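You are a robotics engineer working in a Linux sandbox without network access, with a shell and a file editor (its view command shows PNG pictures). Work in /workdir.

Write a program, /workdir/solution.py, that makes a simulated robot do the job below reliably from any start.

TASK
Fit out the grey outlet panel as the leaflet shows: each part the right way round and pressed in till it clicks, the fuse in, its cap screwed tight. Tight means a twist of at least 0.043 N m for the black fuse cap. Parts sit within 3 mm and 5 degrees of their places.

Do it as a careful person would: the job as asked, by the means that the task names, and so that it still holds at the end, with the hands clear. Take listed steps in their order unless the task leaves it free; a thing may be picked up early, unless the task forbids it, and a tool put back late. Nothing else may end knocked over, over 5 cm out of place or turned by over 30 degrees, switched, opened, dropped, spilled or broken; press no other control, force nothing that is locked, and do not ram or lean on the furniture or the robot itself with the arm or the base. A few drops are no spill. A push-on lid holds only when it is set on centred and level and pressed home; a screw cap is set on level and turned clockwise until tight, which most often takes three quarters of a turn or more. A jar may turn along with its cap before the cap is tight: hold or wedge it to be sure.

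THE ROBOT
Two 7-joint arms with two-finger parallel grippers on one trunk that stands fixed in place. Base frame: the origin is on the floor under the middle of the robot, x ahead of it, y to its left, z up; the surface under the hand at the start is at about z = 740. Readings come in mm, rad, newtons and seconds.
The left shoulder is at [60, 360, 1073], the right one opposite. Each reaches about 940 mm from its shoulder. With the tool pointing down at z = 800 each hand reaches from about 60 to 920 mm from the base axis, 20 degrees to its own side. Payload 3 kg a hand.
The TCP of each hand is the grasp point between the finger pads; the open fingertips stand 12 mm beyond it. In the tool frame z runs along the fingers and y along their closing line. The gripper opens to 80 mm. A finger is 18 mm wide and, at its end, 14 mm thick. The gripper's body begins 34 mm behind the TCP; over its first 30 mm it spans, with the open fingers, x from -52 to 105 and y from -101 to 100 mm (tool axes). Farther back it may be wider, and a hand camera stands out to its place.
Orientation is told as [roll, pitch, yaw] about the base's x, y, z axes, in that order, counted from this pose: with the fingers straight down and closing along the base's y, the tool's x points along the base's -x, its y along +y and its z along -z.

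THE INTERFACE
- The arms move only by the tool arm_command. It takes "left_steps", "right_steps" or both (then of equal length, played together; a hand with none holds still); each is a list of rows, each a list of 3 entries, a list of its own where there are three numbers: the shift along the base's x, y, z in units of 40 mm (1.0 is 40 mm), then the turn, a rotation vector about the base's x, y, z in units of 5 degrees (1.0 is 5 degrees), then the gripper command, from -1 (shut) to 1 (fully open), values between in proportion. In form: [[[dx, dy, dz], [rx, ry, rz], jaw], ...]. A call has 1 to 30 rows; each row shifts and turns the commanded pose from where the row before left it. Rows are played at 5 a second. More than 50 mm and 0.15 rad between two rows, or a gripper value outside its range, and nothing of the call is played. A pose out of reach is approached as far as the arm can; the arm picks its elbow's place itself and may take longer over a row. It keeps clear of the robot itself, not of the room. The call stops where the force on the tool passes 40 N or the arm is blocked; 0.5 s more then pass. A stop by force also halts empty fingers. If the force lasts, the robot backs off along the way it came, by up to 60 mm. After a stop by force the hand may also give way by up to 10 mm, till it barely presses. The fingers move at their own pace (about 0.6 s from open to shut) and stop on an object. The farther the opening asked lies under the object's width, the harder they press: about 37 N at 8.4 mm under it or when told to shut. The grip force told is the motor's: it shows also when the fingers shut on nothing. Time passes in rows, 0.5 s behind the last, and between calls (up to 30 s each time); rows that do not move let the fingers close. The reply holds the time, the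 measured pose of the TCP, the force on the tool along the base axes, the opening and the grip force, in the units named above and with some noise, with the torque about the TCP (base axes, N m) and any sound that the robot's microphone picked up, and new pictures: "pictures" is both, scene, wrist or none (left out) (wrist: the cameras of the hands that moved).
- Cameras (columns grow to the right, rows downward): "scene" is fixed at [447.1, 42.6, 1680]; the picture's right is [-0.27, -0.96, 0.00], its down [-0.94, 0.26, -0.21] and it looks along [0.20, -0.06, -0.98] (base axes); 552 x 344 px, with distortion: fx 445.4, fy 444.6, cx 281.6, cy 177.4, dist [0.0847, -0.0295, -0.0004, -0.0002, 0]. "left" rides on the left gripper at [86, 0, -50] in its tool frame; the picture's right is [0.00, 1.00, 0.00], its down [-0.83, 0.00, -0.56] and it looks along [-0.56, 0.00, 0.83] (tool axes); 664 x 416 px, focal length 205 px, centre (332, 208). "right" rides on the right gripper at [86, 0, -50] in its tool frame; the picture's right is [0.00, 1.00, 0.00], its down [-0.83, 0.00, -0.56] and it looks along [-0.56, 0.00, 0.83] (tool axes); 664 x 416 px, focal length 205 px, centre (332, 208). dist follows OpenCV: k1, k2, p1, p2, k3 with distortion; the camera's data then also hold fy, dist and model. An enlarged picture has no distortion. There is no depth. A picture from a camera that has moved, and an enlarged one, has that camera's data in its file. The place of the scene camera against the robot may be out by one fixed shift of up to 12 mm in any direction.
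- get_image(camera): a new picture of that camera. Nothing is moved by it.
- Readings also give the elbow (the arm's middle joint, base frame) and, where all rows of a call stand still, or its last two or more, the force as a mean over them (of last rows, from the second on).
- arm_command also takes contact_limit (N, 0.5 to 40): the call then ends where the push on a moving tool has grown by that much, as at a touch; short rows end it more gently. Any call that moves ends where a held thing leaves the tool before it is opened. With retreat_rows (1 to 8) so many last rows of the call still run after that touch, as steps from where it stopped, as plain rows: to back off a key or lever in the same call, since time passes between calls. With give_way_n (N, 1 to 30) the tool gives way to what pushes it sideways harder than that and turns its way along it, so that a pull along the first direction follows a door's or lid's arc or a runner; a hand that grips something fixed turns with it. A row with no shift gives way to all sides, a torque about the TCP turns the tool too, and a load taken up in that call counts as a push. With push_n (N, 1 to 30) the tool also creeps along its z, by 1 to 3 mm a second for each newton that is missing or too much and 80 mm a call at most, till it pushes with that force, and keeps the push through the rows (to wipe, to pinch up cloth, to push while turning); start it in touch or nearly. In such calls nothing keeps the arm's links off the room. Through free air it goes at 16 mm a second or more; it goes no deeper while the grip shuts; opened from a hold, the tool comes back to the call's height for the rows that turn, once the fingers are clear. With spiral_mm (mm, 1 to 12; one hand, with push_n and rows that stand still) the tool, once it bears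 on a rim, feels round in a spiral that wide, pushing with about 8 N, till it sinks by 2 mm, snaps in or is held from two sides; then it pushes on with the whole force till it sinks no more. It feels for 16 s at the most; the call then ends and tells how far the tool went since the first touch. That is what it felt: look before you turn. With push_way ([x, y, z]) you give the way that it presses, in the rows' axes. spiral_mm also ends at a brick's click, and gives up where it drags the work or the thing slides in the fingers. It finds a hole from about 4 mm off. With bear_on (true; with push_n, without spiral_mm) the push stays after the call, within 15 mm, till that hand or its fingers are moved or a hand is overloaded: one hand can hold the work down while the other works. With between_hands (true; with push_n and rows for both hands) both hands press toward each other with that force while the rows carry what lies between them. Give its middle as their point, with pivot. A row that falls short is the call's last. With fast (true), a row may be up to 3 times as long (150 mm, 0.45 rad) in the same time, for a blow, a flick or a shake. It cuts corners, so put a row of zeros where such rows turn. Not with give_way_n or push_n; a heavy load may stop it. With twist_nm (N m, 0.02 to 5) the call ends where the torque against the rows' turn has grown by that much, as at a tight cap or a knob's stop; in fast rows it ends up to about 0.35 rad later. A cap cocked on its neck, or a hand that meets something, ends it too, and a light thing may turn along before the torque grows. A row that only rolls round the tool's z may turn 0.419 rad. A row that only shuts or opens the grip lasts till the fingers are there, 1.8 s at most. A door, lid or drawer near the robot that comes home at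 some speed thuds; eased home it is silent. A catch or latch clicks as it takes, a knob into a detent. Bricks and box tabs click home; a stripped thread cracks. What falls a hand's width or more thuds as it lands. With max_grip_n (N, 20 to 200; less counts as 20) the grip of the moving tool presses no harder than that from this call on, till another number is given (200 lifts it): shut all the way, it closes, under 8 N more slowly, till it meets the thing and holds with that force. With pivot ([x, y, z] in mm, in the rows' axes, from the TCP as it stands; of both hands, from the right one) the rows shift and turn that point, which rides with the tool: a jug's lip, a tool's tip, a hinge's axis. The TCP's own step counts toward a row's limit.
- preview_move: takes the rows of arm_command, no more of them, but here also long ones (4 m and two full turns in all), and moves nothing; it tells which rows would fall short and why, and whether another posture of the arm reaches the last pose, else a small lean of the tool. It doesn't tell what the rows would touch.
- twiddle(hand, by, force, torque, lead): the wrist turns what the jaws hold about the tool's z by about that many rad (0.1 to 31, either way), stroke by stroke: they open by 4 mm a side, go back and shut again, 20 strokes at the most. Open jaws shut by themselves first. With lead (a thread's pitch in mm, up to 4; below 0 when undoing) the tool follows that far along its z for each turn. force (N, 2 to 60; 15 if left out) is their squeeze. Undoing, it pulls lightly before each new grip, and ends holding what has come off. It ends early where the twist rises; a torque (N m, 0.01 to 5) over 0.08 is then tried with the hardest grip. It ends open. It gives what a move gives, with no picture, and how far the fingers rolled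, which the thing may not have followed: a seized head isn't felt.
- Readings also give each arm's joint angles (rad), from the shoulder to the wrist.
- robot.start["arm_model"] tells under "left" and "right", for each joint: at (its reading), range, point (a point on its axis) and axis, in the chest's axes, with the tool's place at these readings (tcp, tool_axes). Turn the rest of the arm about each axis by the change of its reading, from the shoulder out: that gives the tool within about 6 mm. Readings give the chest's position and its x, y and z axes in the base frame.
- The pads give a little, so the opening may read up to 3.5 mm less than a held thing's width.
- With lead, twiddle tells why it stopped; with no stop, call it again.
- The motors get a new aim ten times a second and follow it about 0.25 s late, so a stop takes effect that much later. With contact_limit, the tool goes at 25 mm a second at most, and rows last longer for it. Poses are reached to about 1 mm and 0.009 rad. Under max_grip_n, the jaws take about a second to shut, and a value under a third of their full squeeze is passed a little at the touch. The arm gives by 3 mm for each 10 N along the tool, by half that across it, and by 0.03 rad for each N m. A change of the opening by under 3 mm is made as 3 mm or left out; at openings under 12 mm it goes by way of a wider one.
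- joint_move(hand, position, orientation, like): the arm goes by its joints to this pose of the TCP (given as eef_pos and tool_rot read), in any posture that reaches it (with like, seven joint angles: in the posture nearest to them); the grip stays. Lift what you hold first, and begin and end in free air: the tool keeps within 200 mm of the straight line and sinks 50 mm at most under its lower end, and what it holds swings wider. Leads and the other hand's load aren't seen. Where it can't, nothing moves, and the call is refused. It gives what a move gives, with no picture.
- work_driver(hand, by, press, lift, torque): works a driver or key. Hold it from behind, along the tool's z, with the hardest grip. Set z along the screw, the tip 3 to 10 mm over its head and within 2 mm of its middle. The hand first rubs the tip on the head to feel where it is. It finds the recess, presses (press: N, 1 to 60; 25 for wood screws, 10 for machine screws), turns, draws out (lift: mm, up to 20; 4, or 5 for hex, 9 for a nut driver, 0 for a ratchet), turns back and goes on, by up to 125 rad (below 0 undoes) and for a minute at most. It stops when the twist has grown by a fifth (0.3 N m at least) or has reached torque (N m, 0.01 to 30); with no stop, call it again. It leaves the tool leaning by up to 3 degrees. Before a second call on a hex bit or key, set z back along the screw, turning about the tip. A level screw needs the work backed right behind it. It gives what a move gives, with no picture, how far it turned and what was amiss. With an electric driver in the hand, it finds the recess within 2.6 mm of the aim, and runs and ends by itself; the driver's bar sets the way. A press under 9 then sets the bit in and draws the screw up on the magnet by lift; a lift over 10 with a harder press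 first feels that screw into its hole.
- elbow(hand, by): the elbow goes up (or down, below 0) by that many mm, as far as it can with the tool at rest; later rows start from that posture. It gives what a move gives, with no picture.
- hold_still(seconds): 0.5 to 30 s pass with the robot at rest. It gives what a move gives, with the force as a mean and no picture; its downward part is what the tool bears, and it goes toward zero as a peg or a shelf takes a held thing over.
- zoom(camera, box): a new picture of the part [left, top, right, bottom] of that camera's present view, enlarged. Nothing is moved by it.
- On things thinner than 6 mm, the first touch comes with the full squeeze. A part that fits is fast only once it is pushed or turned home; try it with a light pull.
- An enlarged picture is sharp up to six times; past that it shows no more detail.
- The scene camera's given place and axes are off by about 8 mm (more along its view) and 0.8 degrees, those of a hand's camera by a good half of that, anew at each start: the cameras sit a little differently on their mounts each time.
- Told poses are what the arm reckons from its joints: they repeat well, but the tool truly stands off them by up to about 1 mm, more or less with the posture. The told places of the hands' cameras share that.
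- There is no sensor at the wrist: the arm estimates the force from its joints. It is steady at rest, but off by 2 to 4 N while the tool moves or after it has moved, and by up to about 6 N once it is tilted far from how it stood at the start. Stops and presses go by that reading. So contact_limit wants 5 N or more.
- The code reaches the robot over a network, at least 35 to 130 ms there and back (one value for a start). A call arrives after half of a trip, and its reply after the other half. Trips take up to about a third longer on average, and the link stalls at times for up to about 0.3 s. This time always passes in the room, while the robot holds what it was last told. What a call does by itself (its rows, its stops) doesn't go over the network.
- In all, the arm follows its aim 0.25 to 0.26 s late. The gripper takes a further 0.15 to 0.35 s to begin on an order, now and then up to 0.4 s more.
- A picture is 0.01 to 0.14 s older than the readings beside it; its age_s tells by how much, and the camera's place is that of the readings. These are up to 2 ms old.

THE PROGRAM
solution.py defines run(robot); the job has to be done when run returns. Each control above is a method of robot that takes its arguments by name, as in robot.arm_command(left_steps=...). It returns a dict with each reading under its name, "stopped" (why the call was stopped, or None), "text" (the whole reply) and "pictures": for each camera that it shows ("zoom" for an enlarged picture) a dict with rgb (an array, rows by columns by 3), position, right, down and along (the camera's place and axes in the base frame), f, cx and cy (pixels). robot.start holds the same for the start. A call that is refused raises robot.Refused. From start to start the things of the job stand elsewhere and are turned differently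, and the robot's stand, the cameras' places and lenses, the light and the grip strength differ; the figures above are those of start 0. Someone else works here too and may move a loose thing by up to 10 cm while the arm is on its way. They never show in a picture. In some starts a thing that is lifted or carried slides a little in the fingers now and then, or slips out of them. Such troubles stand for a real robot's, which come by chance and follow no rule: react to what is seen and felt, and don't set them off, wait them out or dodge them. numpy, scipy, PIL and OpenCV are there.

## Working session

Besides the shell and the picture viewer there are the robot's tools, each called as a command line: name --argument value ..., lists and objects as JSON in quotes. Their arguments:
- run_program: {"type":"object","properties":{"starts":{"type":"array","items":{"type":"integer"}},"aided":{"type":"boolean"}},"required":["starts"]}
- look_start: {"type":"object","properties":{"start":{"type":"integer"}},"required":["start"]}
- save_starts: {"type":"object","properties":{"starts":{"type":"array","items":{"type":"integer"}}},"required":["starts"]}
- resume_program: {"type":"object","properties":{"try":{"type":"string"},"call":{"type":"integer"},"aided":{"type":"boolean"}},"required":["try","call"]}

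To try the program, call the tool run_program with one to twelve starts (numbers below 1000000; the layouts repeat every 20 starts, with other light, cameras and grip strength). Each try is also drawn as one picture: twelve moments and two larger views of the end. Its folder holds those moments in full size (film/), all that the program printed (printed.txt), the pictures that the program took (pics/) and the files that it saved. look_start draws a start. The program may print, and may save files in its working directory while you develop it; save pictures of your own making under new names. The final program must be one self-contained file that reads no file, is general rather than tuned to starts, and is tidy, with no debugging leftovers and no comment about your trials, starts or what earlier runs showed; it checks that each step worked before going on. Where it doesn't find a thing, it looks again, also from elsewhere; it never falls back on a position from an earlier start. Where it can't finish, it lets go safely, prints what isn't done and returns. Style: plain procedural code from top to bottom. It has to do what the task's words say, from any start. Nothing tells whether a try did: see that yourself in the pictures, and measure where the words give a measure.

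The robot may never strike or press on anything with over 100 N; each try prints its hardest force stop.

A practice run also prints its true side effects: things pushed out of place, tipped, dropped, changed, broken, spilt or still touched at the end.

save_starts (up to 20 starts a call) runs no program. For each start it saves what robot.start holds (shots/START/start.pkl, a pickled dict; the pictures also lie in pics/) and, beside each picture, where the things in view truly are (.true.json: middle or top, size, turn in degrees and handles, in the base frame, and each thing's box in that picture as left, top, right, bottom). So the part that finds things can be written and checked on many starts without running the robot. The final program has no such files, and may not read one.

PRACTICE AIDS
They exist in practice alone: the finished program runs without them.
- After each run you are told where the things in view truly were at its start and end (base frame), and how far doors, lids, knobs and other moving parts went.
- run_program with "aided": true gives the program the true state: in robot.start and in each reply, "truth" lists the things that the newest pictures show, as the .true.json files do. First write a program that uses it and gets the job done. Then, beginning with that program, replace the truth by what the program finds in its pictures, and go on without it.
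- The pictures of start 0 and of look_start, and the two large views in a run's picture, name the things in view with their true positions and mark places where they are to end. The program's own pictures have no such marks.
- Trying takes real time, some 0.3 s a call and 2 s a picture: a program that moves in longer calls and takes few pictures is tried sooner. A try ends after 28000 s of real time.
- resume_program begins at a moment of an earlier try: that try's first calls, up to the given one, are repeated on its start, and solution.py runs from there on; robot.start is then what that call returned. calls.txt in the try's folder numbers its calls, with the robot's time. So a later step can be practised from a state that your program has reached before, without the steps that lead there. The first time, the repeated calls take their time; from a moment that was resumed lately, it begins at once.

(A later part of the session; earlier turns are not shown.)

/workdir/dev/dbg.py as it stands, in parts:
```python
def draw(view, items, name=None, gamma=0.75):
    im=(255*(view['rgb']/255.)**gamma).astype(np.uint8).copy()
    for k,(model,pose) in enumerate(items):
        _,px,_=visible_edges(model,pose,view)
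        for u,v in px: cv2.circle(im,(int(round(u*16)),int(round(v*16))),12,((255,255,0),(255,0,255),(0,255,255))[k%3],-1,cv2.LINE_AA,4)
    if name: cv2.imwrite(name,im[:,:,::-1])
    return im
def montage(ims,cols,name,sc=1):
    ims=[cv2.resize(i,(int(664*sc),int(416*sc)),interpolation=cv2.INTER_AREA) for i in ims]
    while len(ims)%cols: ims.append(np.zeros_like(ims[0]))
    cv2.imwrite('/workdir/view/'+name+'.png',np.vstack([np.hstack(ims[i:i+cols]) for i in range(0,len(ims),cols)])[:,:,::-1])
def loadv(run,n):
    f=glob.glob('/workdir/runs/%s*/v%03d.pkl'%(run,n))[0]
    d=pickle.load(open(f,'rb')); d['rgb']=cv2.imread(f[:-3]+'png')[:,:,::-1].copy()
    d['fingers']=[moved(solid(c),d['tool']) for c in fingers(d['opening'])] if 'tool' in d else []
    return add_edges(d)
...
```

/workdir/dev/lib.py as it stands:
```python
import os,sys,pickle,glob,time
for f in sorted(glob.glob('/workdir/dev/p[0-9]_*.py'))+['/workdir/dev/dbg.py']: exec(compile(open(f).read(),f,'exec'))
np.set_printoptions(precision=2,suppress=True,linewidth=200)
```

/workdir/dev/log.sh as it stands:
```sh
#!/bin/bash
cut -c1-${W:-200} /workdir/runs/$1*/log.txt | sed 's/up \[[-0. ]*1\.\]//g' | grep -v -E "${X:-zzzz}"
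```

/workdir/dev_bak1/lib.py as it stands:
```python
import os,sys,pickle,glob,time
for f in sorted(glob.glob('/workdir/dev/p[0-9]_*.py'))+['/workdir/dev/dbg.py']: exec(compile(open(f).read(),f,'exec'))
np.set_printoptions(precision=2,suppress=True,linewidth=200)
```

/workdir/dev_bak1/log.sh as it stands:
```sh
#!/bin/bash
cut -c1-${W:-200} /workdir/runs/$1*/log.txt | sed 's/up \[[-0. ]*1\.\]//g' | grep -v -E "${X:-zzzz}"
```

```bash
cd /workdir; W=260 dev/log.sh 023_start13 | grep -E " v10[345]\]| v11[3456]\]" | cut -c7-; cat > /tmp/t2.py <<'E'
exec(open('/workdir/dev/lib.py').read())
montage([draw(loadv('023_start13',n),[]) for n in (52,73,74,82,101,103,104,113,114,115,121,91)],4,'m',0.5)
E
python3 /tmp/t2.py
```

```text
678.3 v103] again 0.72 (644.5 -24.4 783.5 yaw 9.2 up [ 0.37 -0.79 -0.49]) was (644.6 -24.2 782.4 yaw 10.4 up [ 0.39 -0.77 -0.5 ])
685.5 v103] closed (643.4 -19.9 800.5 yaw 115.3 up [-0.01  0.    1.  ]) open 31.5 F [-1.4 -2.7 11. ] grip (-5.1 0.0 -11.8 yaw -106.4 up [-0.87  0.01 -0.49])
688.2 v104] grip 0.38 (-0.8 -0.2 -15.4 yaw -114.0 up [-0.71  0.04 -0.71])
697.3 v104]    reply stopped in row 11 (right hand): the force on the tool changed by as much as was asked; the commanded pose now  []
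697.3 v104] creep left 6.1 off [0.39 0.34 6.04] (460.8 -107.7 764.2 yaw 9.6 up [-0.63  0.17  0.76]) open 31.5 F [ 1.2 -0.1 -0.8]
700.6 v104] put down (469.5 -110.8 746.5 yaw -121.2 up [-0.1  -0.17 -0.98])
700.6 v104] grasp rocker right pass (470.2 -109.7 764.9 yaw 58.8 ) open 37 gap 34.4 reach 137
704.5 v105] TROUBLE in look_again the rocker is no longer where it was seen ['(380.4 419.8 1029.4 yaw -0.1 ) open 79.7 F [-0.8 -0.8  0.1]', '(470.3 -109.3 819.0 yaw 58.8 ) open 36.4 F [ 0.1 -1.  -0.1]']
704.5 v105] PRINT The rocker: the rocker is no longer where it was seen
744.1 v113] again 0.78 (466.1 -113.4 745.9 yaw -100.2 up [-0.03 -0.19 -0.98]) was (466.2 -113.2 745.4 yaw -99.9 up [-0.03 -0.19 -0.98])
751.3 v113] closed (466.5 -112.8 764.7 yaw -10.2 ) open 28.1 F [ 1.9 -2.2  3. ] grip (0.1 -1.0 -18.7 yaw -90.0 up [ 0.   -0.19 -0.98])
752.9 v114] grip 0.61 (-0.5 -2.6 -17.4 yaw -90.0 up [ 0.02 -0.16 -0.99])
760.5 v114]    reply stopped (right hand): the held thing left the tool; the commanded pose is now the measured one ['heard: thud', 'stopped (right hand): the held thing left the tool; the commanded pose is now the measured one']
763.1 v114]    reply None ['heard: thud']
763.1 v115] TROUBLE in check_grip the rocker is not seen in the right hand ['(380.0 420.4 1030.1 yaw -0.2 ) open 79.7 F [-0.8 -1.4 -0.8]', '(468.8 1.4 922.2 yaw 94.6 up [ 0.   -1.    0.08]) open 0.0 F [-0.4 -1.5 -1.8]']
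763.1 v115] PRINT The rocker: the rocker is not seen in the right hand
776.1 v116] panel 0.97 right (628.9 30.0 776.4 yaw 0.1 )
```

View /workdir/view/m.png

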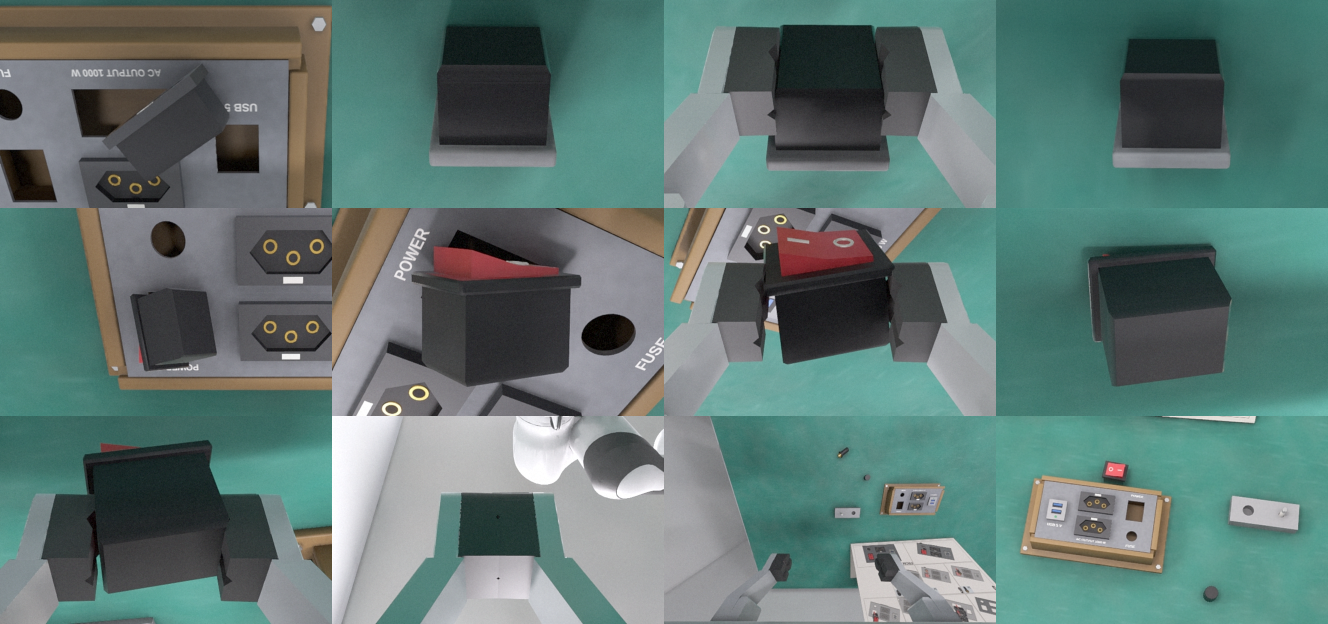

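```bash
cd /workdir; wc -l dev/p*.py; cat dev/p0_geom.py dev/p1_models.py
```

```text
  130 dev/p0_geom.py
   94 dev/p1_models.py
  164 dev/p2_fit.py
  263 dev/p3_robot.py
  304 dev/p4_find.py
  255 dev/p5_handle.py
  119 dev/p6_fit_parts.py
  104 dev/p9_run.py
 1433 total
"""Fits out the outlet panel as its leaflet shows.

Lengths are in mm and angles in degrees; a pose is a 4 x 4 matrix in the base frame.
Everything is found by fitting edge models to the pictures of the hand cameras.
"""
import functools
import itertools
from contextlib import suppress
from types import SimpleNamespace

import cv2
import numpy as np
from scipy.ndimage import map_coordinates
from scipy.optimize import least_squares
from scipy.spatial import ConvexHull
from scipy.spatial.transform import Rotation


# ---------------------------------------------------------------- geometry

def turn(x=0.0, y=0.0, z=0.0):
    """The pose that only turns, by this rotation vector."""
    pose = np.eye(4)
    pose[:3, :3] = Rotation.from_rotvec([x, y, z], degrees=True).as_matrix()
    return pose


def shift(x=0.0, y=0.0, z=0.0):
    pose = np.eye(4)
    pose[:3, 3] = x, y, z
    return pose


def apply(pose, points):
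    return np.asarray(points, float) @ pose[:3, :3].T + pose[:3, 3]


def inverse(pose):
    return np.linalg.inv(pose)


def rotation_between(first, second):
    """The rotation vector, in base axes, that takes the first pose's axes to the second's."""
    return Rotation.from_matrix(second[:3, :3] @ first[:3, :3].T).as_rotvec(degrees=True)


def angle_between(a, b):
    return np.degrees(np.arctan2(np.linalg.norm(np.cross(a, b)), np.dot(a, b)))


def heading(vector):
    return np.degrees(np.arctan2(vector[1], vector[0]))


def wrap(angle):
    return (angle + 180.0) % 360.0 - 180.0


def rectangle(x, y, length, width, z):
    return [(x + a * length / 2, y + b * width / 2, z) for a, b in ((1, 1), (-1, 1), (-1, -1), (1, -1))]


def circle(x, y, radius, z, corners=32):
    return [(x + radius * np.cos(a), y + radius * np.sin(a), z) for a in np.arange(corners) * 2 * np.pi / corners]


def box(xs, ys, zs):
    return list(itertools.product(xs, ys, zs))


def lathe(*rings):
    """Corners of a round solid, from its (radius, z) profile."""
    return [point for radius, z in rings for point in circle(0, 0, radius, z)]


def grid(reach, step, axes=np.eye(3)[:2]):
    """Shifts in a square pattern along two axes."""
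    values = np.arange(-reach, reach + 1e-6, step)
    return np.array(list(itertools.product(values, values))) @ axes


def solid(corners):
    """A convex solid: its corners, its face planes and its edges with the normals on both sides."""
    corners = np.array(corners, float)
    hull = ConvexHull(corners)
    normals = hull.equations[:, :3]
    edges = [(*corners[np.delete(hull.simplices[i], k)], normals[i], normals[j])
             for i, others in enumerate(hull.neighbors) for k, j in enumerate(others)
             if j > i and normals[i] @ normals[j] < 0.9999]
    planes = np.unique(hull.equations.round(5), axis=0)
    return {"corners": corners[hull.vertices], "planes": planes, "edges": edges}


def moved(body, pose):
    normals = body["planes"][:, :3] @ pose[:3, :3].T
    planes = np.column_stack([normals, body["planes"][:, 3] - normals @ pose[:3, 3]])
    return {"corners": apply(pose, body["corners"]), "planes": planes}


def grown(body, by):
    return {**body, "planes": body["planes"] - (0, 0, 0, by)}


def outside(body, points):
    """How far each point lies outside a solid, at the least."""
    return (points @ body["planes"][:, :3].T + body["planes"][:, 3]).max(axis=1)


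def edge_model(solids, marks=(), holes=(), spacing=1.2):
    """Points along the edges of convex solids, flat marks (corners anticlockwise) and the rims of upright holes."""
    solids = [solid(corners) for corners in solids]
    lines = [(*edge, False) for body in solids for edge in body["edges"]]
    lines += [(a, b, first * (-1, -1, 1), second * (-1, -1, 1), False) for corners in holes
              for a, b, first, second in solid(corners)["edges"] if a[2] == b[2]]
    for mark in map(np.array, marks):
        normal = np.cross(mark[1] - mark[0], mark[2] - mark[1])
        normal /= np.linalg.norm(normal)
        lines += [(a, b, normal, normal, True) for a, b in zip(mark, np.roll(mark, -1, axis=0))]
    rows = []
    for a, b, first, second, is_mark in lines:
        length = np.linalg.norm(b - a)
        count = max(1, round(length / spacing))
        sharp = is_mark or first @ second < 0.75
        rows += [(a + (b - a) * (k + 0.5) / count, (b - a) / length, first, second, sharp) for k in range(count)]
    model = dict(zip(("points", "tangents", "first", "second", "sharp"), map(np.array, zip(*rows))))
    model["solids"] = solids
    model["corners"] = np.vstack([body["corners"] for body in solids]) if solids else model["points"]
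    model["middle"] = (model["corners"].min(axis=0) + model["corners"].max(axis=0)) / 2
    return model



def rest_poses(model, is_round):
    """The poses in which a model can lie on the level z = 0, with its middle over the origin."""
    hull, poses = solid(model["corners"]), {}
    for plane in hull["planes"]:
        normal = plane[:3] / np.linalg.norm(plane[:3])
        height = -(normal @ model["middle"] + plane[3])
        if outside(hull, model["middle"][None] + normal * height)[0] < 1e-3:
            pose = np.eye(4)
            pose[:3, :3] = Rotation.align_vectors([[0, 0, -1]], [normal])[0].as_matrix()
            key = tuple(normal[2 * is_round:].round(2) + 0.0)
            poses[key] = shift(z=height) @ pose @ shift(*-model["middle"])
    return list(poses.values())


# ---------------------------------------------------------------- the things and the robot

# A part's frame lies on the face that ends up against the panel, with the panel's axes.
MAINS, USB, ROCKER, SOCKET, FUSE, CAP = "mains outlet", "USB module", "rocker", "fuse socket", "fuse", "fuse cap"
BLOCK = "fuse block"
ROUND = (SOCKET, FUSE, CAP)


def on_rocker(points):
    return [(x, y, np.interp(x, (-11.6, 0, 11.6), (4.45, 5.7, 9.05))) for x, y, _ in points]


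# Each shape is a list of convex solids and a list of flat marks on them.
SHAPES = {
    MAINS: ([box((-13, 13), (-23, 23), (0, 4.5)), box((-10.6, 10.6), (-20.55, 20.55), (-19.2, 0))],
            [rectangle(10.85, 0, 2.65, 8.15, 4.5),
             [(x, y, 4.5) for x, y in ((8.42, 10.95), (0, 17.9), (-8.42, 10.95),
                                       (-8.42, -10.95), (0, -17.9), (8.42, -10.95))]]),
    USB: ([box((-13.95, 13.95), (-11.95, 11.95), (0.6, 4.1)), box((-11.7, 11.7), (-9.77, 9.77), (-18.8, 0.6))],
          [rectangle(5.97, 0, 5.8, 13.2, 4.65), rectangle(6.92, 0, 2.03, 11.1, 4.65),
           rectangle(-2.98, 0, 5.8, 13.2, 4.65), rectangle(-2.03, 0, 2.03, 11.1, 4.65),
           circle(-9.95, 0, 1.74, 4.75, 10)]),
    ROCKER: ([box((-15.85, 15.85), (-12.2, 12.2), (0, 3.05)), box((-13.8, 13.8), (-10.8, 10.8), (-19.0, 0)),
              rectangle(-5.8, 0, 11.6, 18.1, 3.05) + on_rocker(rectangle(-5.8, 0, 11.6, 18.1, 0)),
              rectangle(5.8, 0, 11.6, 18.1, 3.05) + on_rocker(rectangle(5.8, 0, 11.6, 18.1, 0))],
             [on_rocker(rectangle(6.25, 0, 5.75, 1.2, 0)), on_rocker(circle(-6.0, 0, 2.92, 0, 14))]),
    SOCKET: ([lathe((9.47, 0), (9.47, 3)), lathe((5.42, 3), (5.42, 10)), lathe((6.85, 0), (6.85, -24), (5.65, -25.9))],
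             [circle(0, 0, 3.51, 10, 16)]),
    FUSE: ([lathe((3.13, 0), (3.13, 5.75)), lathe((3.07, 5.75), (3.07, 25.85)), lathe((3.13, 25.85), (3.13, 31.6))], []),
    CAP: ([lathe((8.8, 0), (8.8, 16.8))], [circle(0, 0, 5.5, 0, 20)[::-1]]),
    BLOCK: ([box((-18, 18), (-45, 45), (0, 16))], [circle(0, 22, 7.5, 16), circle(0, -22, 3.75, 16, 16)]),
}
MODELS = {kind: edge_model(*shape) for kind, shape in SHAPES.items()}
HULLS = {kind: solid(model["corners"]) for kind, model in MODELS.items()}
RESTS = {kind: rest_poses(model, kind in ROUND) for kind, model in MODELS.items()}
# The half turns after which a part looks the same but for its marks.
HALF_TURNS = {MAINS: turn(z=180), USB: turn(z=180), ROCKER: turn(z=180), CAP: shift(z=16.8) @ turn(x=180)}

# The panel's frame lies on its top face. Its cut-outs are listed in the leaflet's order.
CUTOUTS = [(MAINS, 17, 2.15, 21.8, 41.1), (MAINS, -17, 2.15, 21.8, 41.1), (USB, 0, 52, 23.8, 19.85),
           (ROCKER, 13.95, -48.75, 27.8, 21.8), (SOCKET, -20.95, -48.7, 13.9, 13.9)]
# The seats in the panel's frame, in the leaflet's order.
SEATS = [(kind, shift(x, y)) for kind, x, y, _, _ in CUTOUTS]
SEATS += [(FUSE, SEATS[-1][1] @ shift(z=-16)), (CAP, SEATS[-1][1] @ shift(z=3))]
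PANEL_PLATE = box((-40, 40), (-75, 75), (-2, 0))
PANEL_HEIGHT = 36.0
JIG = [box((-46.5, 46.5), (-82.5, 82.5), (-36, 0)), box((-55, 55), (-96, 96), (-36, -28))]
LEAFLET = [(x, y, z) for y in (-210, 210) for x, z in ((0, 0), (193, 265), (193, 0))]
TABLE_Z = 740.0

HANDS = ("left", "right")
SIDE = {"left": 1, "right": -1}
DOWN = turn(y=180)
# Joint angles, the same for both arms, that leave room to move: at rest, and with the tool turned to the other hand.
EASY_POSTURE = [0.0, -0.3, 0.0, 2.3, 0.0, 1.0, 0.0]
FACING_POSTURE = [0.8, 0.45, -0.2, 2.45, 1.9, 1.3, -2.5]
TIP = 12.0
HAND_BODY = [box((-17, 17), (-101, 101), (-34, -35)) + box((-32, 32), (-101, 101), (-55, -100)),
             box((-52, -30), (-20, 20), (-47, -100)), box((30, 110), (-20, 20), (-41, -100)),
             lathe((50, -100), (50, -260))]


def fingers(opening):
    return [box((-9, 9), (side * opening / 2, side * (opening / 2 + 14)), (TIP, -8))
            + box((-10.5, 10.5), (side * opening / 2, side * (opening / 2 + 27)), (-36,)) for side in (1, -1)]


@functools.cache
def panel_model(fitted):
    """The edge model of the panel's cut-outs after so many steps."""
    solids, marks, holes = [], [], []
    for kind, x, y, _, _ in CUTOUTS[:fitted]:
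        solids += [apply(shift(x, y), corners) for corners in SHAPES[kind][0] if np.min(corners, axis=0)[2] > -1]
        marks += [apply(shift(x, y), corners) for corners in SHAPES[kind][1]]
    for kind, x, y, length, width in CUTOUTS[fitted:]:
        holes.append([corner for z in (0, -2) for corner in
                      (circle(x, y, length / 2, z) if kind in ROUND else rectangle(x, y, length, width, z))])
    return edge_model(solids, marks, holes)
```

```bash
cd /workdir; cat dev/p2_fit.py dev/p3_robot.py
```

```text
# ---------------------------------------------------------------- fitting models to pictures

def project(view, points):
    local = (points - view["camera"][:3, 3]) @ view["camera"][:3, :3]
    return view["centre"] + view["f"] * local[..., :2] / np.maximum(local[..., 2:], 1.0)


def on_level(view, pixels, z):
    """Where the rays through these pixels meet the level plane at height z."""
    flat = (np.asarray(pixels, float) - view["centre"]) / view["f"]
    rays = np.concatenate([flat, np.ones_like(flat[..., :1])], axis=-1) @ view["camera"][:3, :3].T
    eye = view["camera"][:3, 3]
    return eye + rays * (z - eye[2]) / np.minimum(rays[..., 2:], -1e-3)


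def pixels_per_mm(view, point):
    return view["f"] / max(1.0, (point - view["camera"][:3, 3]) @ view["camera"][:3, 2])


def hidden(points, eye, bodies):
    """Which points have one of the solids between them and the eye."""
    rays = eye - points
    rays /= np.linalg.norm(rays, axis=1, keepdims=True)
    blocked = np.zeros(len(points), bool)
    for body in bodies:
        normals = body["planes"][:, :3]
        height, climb = points @ normals.T + body["planes"][:, 3] + 0.03, rays @ normals.T
        crossing = -height / np.where(np.abs(climb) < 1e-9, 1e-9, climb)
        enter = np.where(climb < 0, crossing, 0.0).max(axis=1, initial=0.0)
        leave = np.where(climb >= 0, crossing, np.linalg.norm(eye - points, axis=1)[:, None]).min(axis=1)
        blocked |= enter < leave
    return blocked


def visible_edges(model, pose, view, blockers=()):
    """The model's edge points that show in the view: their indices, pixels and normals in the picture."""
    eye = apply(inverse(pose), view["camera"][:3, 3])
    sight = eye - model["points"]
    sight /= np.linalg.norm(sight, axis=1, keepdims=True)
    first, second = (sight * model["first"]).sum(axis=1), (sight * model["second"]).sum(axis=1)
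    outline = (first > 0) != (second > 0)
    index = np.flatnonzero(outline | (model["sharp"] & (np.minimum(first, second) > 0.15)))
    index = index[~hidden(model["points"][index], eye, model["solids"])]
    points = apply(pose, model["points"][index])
    pixels = project(view, points)
    along = project(view, points + 0.2 * model["tangents"][index] @ pose[:3, :3].T) - pixels
    height, width = view["rgb"].shape[:2]
    keep = (pixels > 4).all(axis=1) & (pixels < (width - 5, height - 5)).all(axis=1)
    keep &= ~hidden(points, view["camera"][:3, 3], [*view["fingers"], *blockers])
    along /= np.linalg.norm(along, axis=1, keepdims=True) + 1e-12
    return index[keep], pixels[keep], np.column_stack([-along[:, 1], along[:, 0]])[keep]


def add_edges(view):
    """Adds a smoothed copy of the picture and the contrast that counts as a clear edge in it."""
    smooth = cv2.GaussianBlur(view["rgb"].astype(np.float32), (0, 0), 1.0)
    rows, columns = np.gradient(smooth, axis=(0, 1))
    contrast = np.sqrt((rows ** 2 + columns ** 2).sum(axis=2)) / (smooth.mean(axis=2) + 30)
    view.update(smooth=smooth, slopes=(columns, rows), clear=max(0.03, 3.5 * float(np.median(contrast))))
    return view


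def edge_maps(view, slack):
    """For each of 12 directions, how clear an edge that way lies within slack pixels (0 to 1)."""
    key = ("maps", slack)
    if key not in view:
        columns, rows = view["slopes"]
        scale = (view["smooth"].mean(axis=2) + 30) * view["clear"]
        xx, yy, xy = (columns ** 2).sum(axis=2), (rows ** 2).sum(axis=2), (columns * rows).sum(axis=2)
        strength = np.clip(np.sqrt(xx + yy) / scale - 0.4, 0, 1.2) / 1.2
        direction = 0.5 * np.arctan2(2 * xy, xx - yy)
        disc = cv2.getStructuringElement(cv2.MORPH_ELLIPSE, (2 * slack + 1, 2 * slack + 1))
        view[key] = np.stack([cv2.dilate((strength * np.cos(direction - k * np.pi / 12) ** 16).astype(np.float32), disc)
                              for k in range(12)])
    return view[key]


def search(model, view, poses, shifts, slack_mm, blockers=()):
    """Tries each pose at each shift; returns (score, pose) for the best shift of each pose, best first."""
    results = []
    maps = edge_maps(view, max(1, round(slack_mm * pixels_per_mm(view, apply(poses[0], model["middle"])))))
    for pose in poses:
        index, _, normals = visible_edges(model, pose, view, blockers)
        step = 1 + len(index) // 150
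        index, normals = index[::step], normals[::step]
        if len(index) < 8:
            continue
        bins = np.round(np.arctan2(normals[:, 1], normals[:, 0]) * 12 / np.pi).astype(int) % 12
        pixels = np.round(project(view, apply(pose, model["points"][index]) + shifts[:, None])).astype(int)
        columns, rows = pixels[..., 0].clip(0, maps.shape[2] - 1), pixels[..., 1].clip(0, maps.shape[1] - 1)
        scores = maps[bins, rows, columns].mean(axis=1)
        near_best = scores > scores.max() - 0.01
        centre = shifts[near_best].mean(axis=0)
        best = np.argmin(np.where(near_best, np.linalg.norm(shifts - centre, axis=1), np.inf))
        results.append((float(scores[best]), shift(*shifts[best]) @ pose))
    return sorted(results, key=lambda result: -result[0])


def match_edges(view, pixels, normals, reach):
    """Seeks an edge within reach pixels along each normal; returns its offsets and how clear it is."""
    offsets = np.linspace(-reach - 1, reach + 1, 2 * int(min(2 * reach, 40)) + 5)
    tangents = normals[:, ::-1] * (1, -1)
    at = (pixels[:, None, None] + normals[:, None, None] * offsets[:, None, None]
          + tangents[:, None, None] * np.array([-2.0, 0.0, 2.0])[:, None])
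    profile = np.stack([map_coordinates(view["smooth"][..., c], [at[..., 1], at[..., 0]], order=1, mode="nearest")
                        for c in range(3)], axis=-1).mean(axis=2)
    slope = np.linalg.norm(np.gradient(profile, offsets, axis=1), axis=2)
    strength = slope / (profile.mean(axis=2) + 30) / view["clear"]
    peak = (slope[:, 1:-1] >= slope[:, :-2]) & (slope[:, 1:-1] >= slope[:, 2:])
    merit = peak * np.minimum(strength[:, 1:-1], 6) ** 0.7 * np.exp(-(offsets[1:-1] / reach) ** 2)
    best, rows = merit.argmax(axis=1) + 1, np.arange(len(pixels))
    before, top, after = slope[rows, best - 1], slope[rows, best], slope[rows, best + 1]
    fraction = np.clip(0.5 * (before - after) / np.minimum(before - 2 * top + after, -1e-9), -0.5, 0.5)
    clear = np.clip(strength[rows, best] - 0.4, 0, 1) * (merit.max(axis=1) > 0)
    return offsets[best] + fraction * (offsets[1] - offsets[0]), clear


def nudged(pose, pivot, axes, step):
    """The pose shifted by step[:3] and turned by step[3:] about the pivot, both in the given axes."""
    return shift(*(pivot + axes @ step[:3])) @ turn(*(axes @ step[3:])) @ shift(*-pivot) @ pose


def refine(model, pose, views, spread, axes=np.eye(3), reach=2.0, blockers=()):
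    """Fits a pose to the views. spread is how far it may be off, along and about the given axes.

    Returns the pose and its support: the share of the model's visible edges that the views confirm.
    """
    pivot, spread, step = apply(pose, model["middle"]), np.array(spread, float), np.zeros(6)
    for reach_mm in (reach, reach, reach / 2, reach / 3, 0.0, 0.0):
        matches = []
        for view in views:
            index, pixels, normals = visible_edges(model, nudged(pose, pivot, axes, step), view, blockers)
            scale = pixels_per_mm(view, pivot)
            window = max(2.5, 0.4 * scale, reach_mm * scale)
            offsets, clear = match_edges(view, pixels, normals, window)
            matches.append((view, model["points"][index], pixels + normals * offsets[:, None], normals, clear,
                            np.full(len(index), window / 3)))

        def misses(trial):
            fitted = nudged(pose, pivot, axes, trial)
            return np.concatenate([((project(view, apply(fitted, points)) - found) * normals).sum(axis=1) / noise
                                   for view, points, found, normals, _, noise in matches])

        clear = np.concatenate([match[4] for match in matches])
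        if len(clear) < 8:
            return pose, 0.0
        base = misses(step)
        slopes = np.column_stack([(misses(step + 0.01 * unit) - base) / 0.01 for unit in np.eye(6)])
        change = np.zeros(6)
        for _ in range(5):
            weights = 0.3 * clear / (1 + (base + slopes @ change) ** 2)
            normal = slopes.T @ (slopes * weights[:, None]) + np.diag(spread ** -2)
            change = -np.linalg.solve(normal, slopes.T @ (weights * base) + step / spread ** 2)
        step += change
    return nudged(pose, pivot, axes, step), float(np.mean(clear * (np.abs(misses(step)) < 2)))


def best_fit(model, view, poses, shifts, slack_mm, spread, blockers=(), axes=np.eye(3)):
    """Refines the best few of the poses that a search finds; returns the best (pose, support)."""
    fits = [refine(model, pose, [view], spread, axes, 2 * slack_mm, blockers)
            for _, pose in search(model, view, poses, shifts, slack_mm, blockers)[:3]]
    return max(fits, key=lambda fit: fit[1], default=(poses[0], 0.0))


# ---------------------------------------------------------------- moving the hands

class Trouble(Exception):
    """A step did not go as planned."""


class OutOfReach(Trouble):
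    """An arm cannot get to a pose from its present posture."""


def tool_pose(job, hand):
    pose = shift(*job.now[f"{hand}_eef_pos"])
    pose[:3, :3] = Rotation.from_euler("xyz", job.now[f"{hand}_tool_rot"]).as_matrix()
    return pose @ DOWN


def opening(job, hand):
    return job.now[f"{hand}_opening"]


def note_reply(job, reply):
    job.now = reply
    job.clicked |= any(line.startswith("heard") and ("snap" in line or "click" in line)
                       for line in reply["text"].splitlines())
    return reply["stopped"]


def play(job, hand, steps, **options):
    """Plays (shift, turn) steps in mm and degrees; returns why they were stopped, if they were.

    The tool rests a little off its commanded pose, so that pose is reckoned from the steps and only
    drawn towards the readings.
    """
    jaw, aim, stopped = job.jaws[hand] / 40 - 1, job.aims[hand], None
    rows = [[[float(v) / 40 for v in way], [float(v) / 5 for v in spin], jaw] for way, spin in steps]
    for first in range(0, len(rows), 30):
        stopped = note_reply(job, job.robot.arm_command(**{f"{hand}_steps": rows[first:first + 30]}, **options))
        if stopped:
            break
    for way, spin in steps:
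        aim = nudged(aim, aim[:3, 3], np.eye(3), np.array([*way, *spin]))
    now = tool_pose(job, hand)
    share = 1.0 if stopped or "push_n" in options or apart(aim, now) > 1.5 else 0.3
    change = np.array([*(now[:3, 3] - aim[:3, 3]), *rotation_between(aim, now)])
    job.aims[hand] = nudged(aim, aim[:3, 3], np.eye(3), share * change)
    if stopped and "left the tool" in stopped:
        raise Trouble(f"the part slipped out of the {hand} hand")
    return stopped


def still(count):
    return [((0, 0, 0), (0, 0, 0))] * count


def set_jaws(job, hand, width, **options):
    job.jaws[hand] = float(np.clip(width, 0, 80))
    play(job, hand, still(4), **options)


def wrist_yaw(job, hand, pose):
    """The tool's yaw, counted through the range of the wrist, and how far that is from mid-range."""
    _, _, z, w = Rotation.from_matrix((pose @ DOWN)[:3, :3]).as_quat()
    middle = heading(pose[:3, 3] - job.shoulders[hand]) - 45 * SIDE[hand]
    twist = wrap(2 * np.degrees(np.arctan2(z, w)) - middle)
    return middle + twist, twist


def spare_reach(job, hand, pose):
    """How much is left of the arm's reach in mm, or of the wrist's turn in degrees, whichever is less."""
    wrist = apply(inverse(pose), job.shoulders[hand]) + (0, 0, 207)
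    stretch = np.hypot(np.hypot(wrist[0], wrist[1]) - 88, wrist[2])
    return min(705 - stretch, stretch - 250, 155 - abs(wrist_yaw(job, hand, pose)[1]))


def path(job, hand, start, goal, pace):
    """Poses from start to goal, at most pace mm apart, turning the way that the wrist can go."""
    first, last = wrist_yaw(job, hand, start)[0], wrist_yaw(job, hand, goal)[0]
    lean = rotation_between(turn(z=-first) @ start, turn(z=-last) @ goal)
    way = goal[:3, 3] - start[:3, 3]
    count = 1 + int(max(np.linalg.norm(way) / pace, (abs(last - first) + np.linalg.norm(lean)) / 7.5))
    poses = []
    for share in np.linspace(0, 1, count + 1):
        pose = turn(z=first + share * (last - first)) @ turn(*(share * lean)) @ turn(z=-first) @ start
        pose[:3, 3] = start[:3, 3] + share * way
        poses.append(pose)
    return poses


def steps_through(job, hand, goals, pace):
    steps, start = [], job.aims[hand]
    for goal in goals:
        poses = path(job, hand, start, goal, pace)
        steps += [(b[:3, 3] - a[:3, 3], rotation_between(a, b)) for a, b in zip(poses, poses[1:])]
        start = goal
    return steps


def apart(first, second):
    """How far two poses are apart, with one degree counting as a millimetre."""
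    return max(np.linalg.norm(first[:3, 3] - second[:3, 3]), np.linalg.norm(rotation_between(first, second)))


def miss(job, hand, goal):
    return apart(tool_pose(job, hand), goal)


def move(job, hand, *goals, within=2.5, pace=40.0):
    """Moves through free air along straight lines and trims the last pose."""
    for _ in range(4):
        stopped = play(job, hand, steps_through(job, hand, goals, pace) + still(1))
        if stopped:
            raise Trouble(f"the {hand} hand was stopped: {stopped}")
        goals = goals[-1:]
        if miss(job, hand, goals[0]) < within:
            return
    if miss(job, hand, goals[0]) > 3:
        raise OutOfReach(f"the {hand} hand cannot get to {goals[0][:3, 3].round()}")


def home_in(job, hand, goal, way):
    """Comes to a pose from way (a vector) off it, in stages that each correct the last one's miss."""
    for share in (1.0, 0.6, 0.3, 0.0):
        move(job, hand, shift(*share * np.asarray(way)) @ goal, pace=8)


def creep(job, hand, goal, pace=2.5):
    """Moves slowly till the pose is reached or something is touched; returns the distance left."""
    play(job, hand, steps_through(job, hand, [goal], pace) + still(1), contact_limit=7)
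    return np.linalg.norm(goal[:3, 3] - tool_pose(job, hand)[:3, 3])


def thing(kind, pose, score=1.0):
    if kind == FUSE and pose[2, 2] < -0.5:
        pose = pose @ shift(*2 * MODELS[FUSE]["middle"]) @ turn(x=180)
    return {"kind": kind, "pose": pose, "solid": moved(HULLS[kind], pose), "score": score}


def forget(job, *things):
    job.loose = [other for other in job.loose if all(other is not gone for gone in things)]


def fixtures(job):
    """The solids of the jig, of the parts fitted so far and of the leaflet."""
    bodies = [] if job.panel is None else [moved(solid(corners), job.panel) for corners in JIG]
    bodies += [part["solid"] for part in job.fitted]
    return bodies + ([job.leaflet] if job.leaflet else [])


def obstacles(job, but=None):
    return fixtures(job) + [other["solid"] for other in job.loose if other is not but]


@functools.cache
def hand_shape(width):
    return edge_model(fingers(width) + HAND_BODY, spacing=5.0)


def clearance(pose, width, bodies, load=np.empty((0, 3))):
    """The least gap between these solids and a hand at this pose, with its load's points (tool frame)."""
    if not bodies:
        return np.inf
    shape = hand_shape(round(width))
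    points = apply(pose, np.vstack([shape["points"], shape["corners"], load]))
    corners = apply(inverse(pose), np.vstack([body["corners"] for body in bodies]))
    return min(min(outside(body, points).min() for body in bodies),
               min(outside(body, corners).min() for body in shape["solids"]))


def at_height(pose, z):
    return shift(z=max(0.0, z - pose[2, 3])) @ pose


def travel(job, hand, goal, within=2.5):
    """Takes a hand to a pose: up as far as the things in between need, across, and down."""
    start, held = tool_pose(job, hand), job.held[hand]
    load = apply(held["pose"], MODELS[held["kind"]]["points"][::5]) if held else np.empty((0, 3))
    width, bodies = max(opening(job, hand), job.jaws[hand]), obstacles(job)
    for z in np.arange(min(start[2, 3], goal[2, 3]), 1120, 8.0):
        across = path(job, hand, at_height(start, z), at_height(goal, z), 15.0)
        if all(clearance(pose, width, bodies, load) > 9 for pose in across):
            break
    move(job, hand, across[0], across[-1], goal, within=within, pace=25.0 if held else 40.0)


def swing(job, hand, goal, posture):
    """Takes a hand through free air to a pose by its joints, into a posture like this one; returns whether it could."""
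    angles = Rotation.from_matrix((goal @ DOWN)[:3, :3]).as_euler("xyz")
    try:
        note_reply(job, job.robot.joint_move(hand=hand, position=goal[:3, 3].tolist(), orientation=angles.tolist(),
                                             like=posture))
    except job.robot.Refused:
        return False
    job.aims[hand] = tool_pose(job, hand)
    return miss(job, hand, goal) < 10


def parking_pose(job, hand):
    return shift(380, 420 * SIDE[hand], job.table + 290) @ DOWN


def park(job, hand):
    """Takes a hand out of the way, and unwinds its arm if it has twisted."""
    goal = parking_pose(job, hand)
    if miss(job, hand, goal) > 10:
        with suppress(OutOfReach):
            travel(job, hand, goal, within=40)
    twist = np.abs(job.now[f"{hand}_joint angles"])[[0, 2, 4]].max()
    if twist > 0.75 and tool_pose(job, hand)[2, 3] > job.table + 170:
        swing(job, hand, goal, EASY_POSTURE)


def other_hand(hand):
    return HANDS[hand == "left"]


# ---------------------------------------------------------------- taking pictures

def told_camera(picture):
    pose = shift(*picture["position"])
    axes = np.column_stack([picture["right"], picture["down"], picture["along"]])
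    pose[:3, :3] = Rotation.from_matrix(axes).as_matrix()
    return pose


def make_view(picture, camera, **more):
    return add_edges({"rgb": np.asarray(picture["rgb"]), "camera": camera, "f": picture["f"],
                      "centre": np.array([picture["cx"], picture["cy"]]) - 0.5, **more})


def hand_view(job, hand, picture):
    tool = told_camera(picture) @ inverse(job.told_mounts[hand])
    in_sight = [moved(solid(corners), tool) for corners in fingers(opening(job, hand))]
    return make_view(picture, tool @ job.mounts[hand], hand=hand, tool=tool, fingers=in_sight)


def zoom_on(job, name, camera, points, margin):
    """An enlarged picture of these points, with a margin in mm round them."""
    whole = job.robot.start["pictures"][name]
    full = np.array(np.shape(whole["rgb"])[1::-1])
    pixels = project({"camera": camera, "f": whole["f"], "centre": np.array([whole["cx"], whole["cy"]])},
                     np.vstack([points + step for step in margin * np.vstack([np.eye(3), -np.eye(3)])]))
    low, high = pixels.min(axis=0), pixels.max(axis=0)
    size = full * np.clip(((high - low) / full).max(), 1 / 6, 0.95)
    corner = np.clip((low + high - size) / 2, 0, full - size)
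    return job.robot.zoom(camera=name, box=[int(v) for v in (*corner, *(corner + size))])["pictures"]["zoom"]


def wide_view(job, hand):
    return hand_view(job, hand, job.robot.get_image(camera=hand)["pictures"][hand])


def close_view(job, hand, points, margin):
    return hand_view(job, hand, zoom_on(job, hand, tool_pose(job, hand) @ job.mounts[hand], points, margin))


def scene_view(job, points):
    """An enlarged view of these points from the fixed camera, with both hands out of the way."""
    for hand in HANDS:
        park(job, hand)
    picture = zoom_on(job, "scene", told_camera(job.robot.start["pictures"]["scene"]), points, 45)
    return make_view(picture, told_camera(picture), fingers=[], points=points)
```

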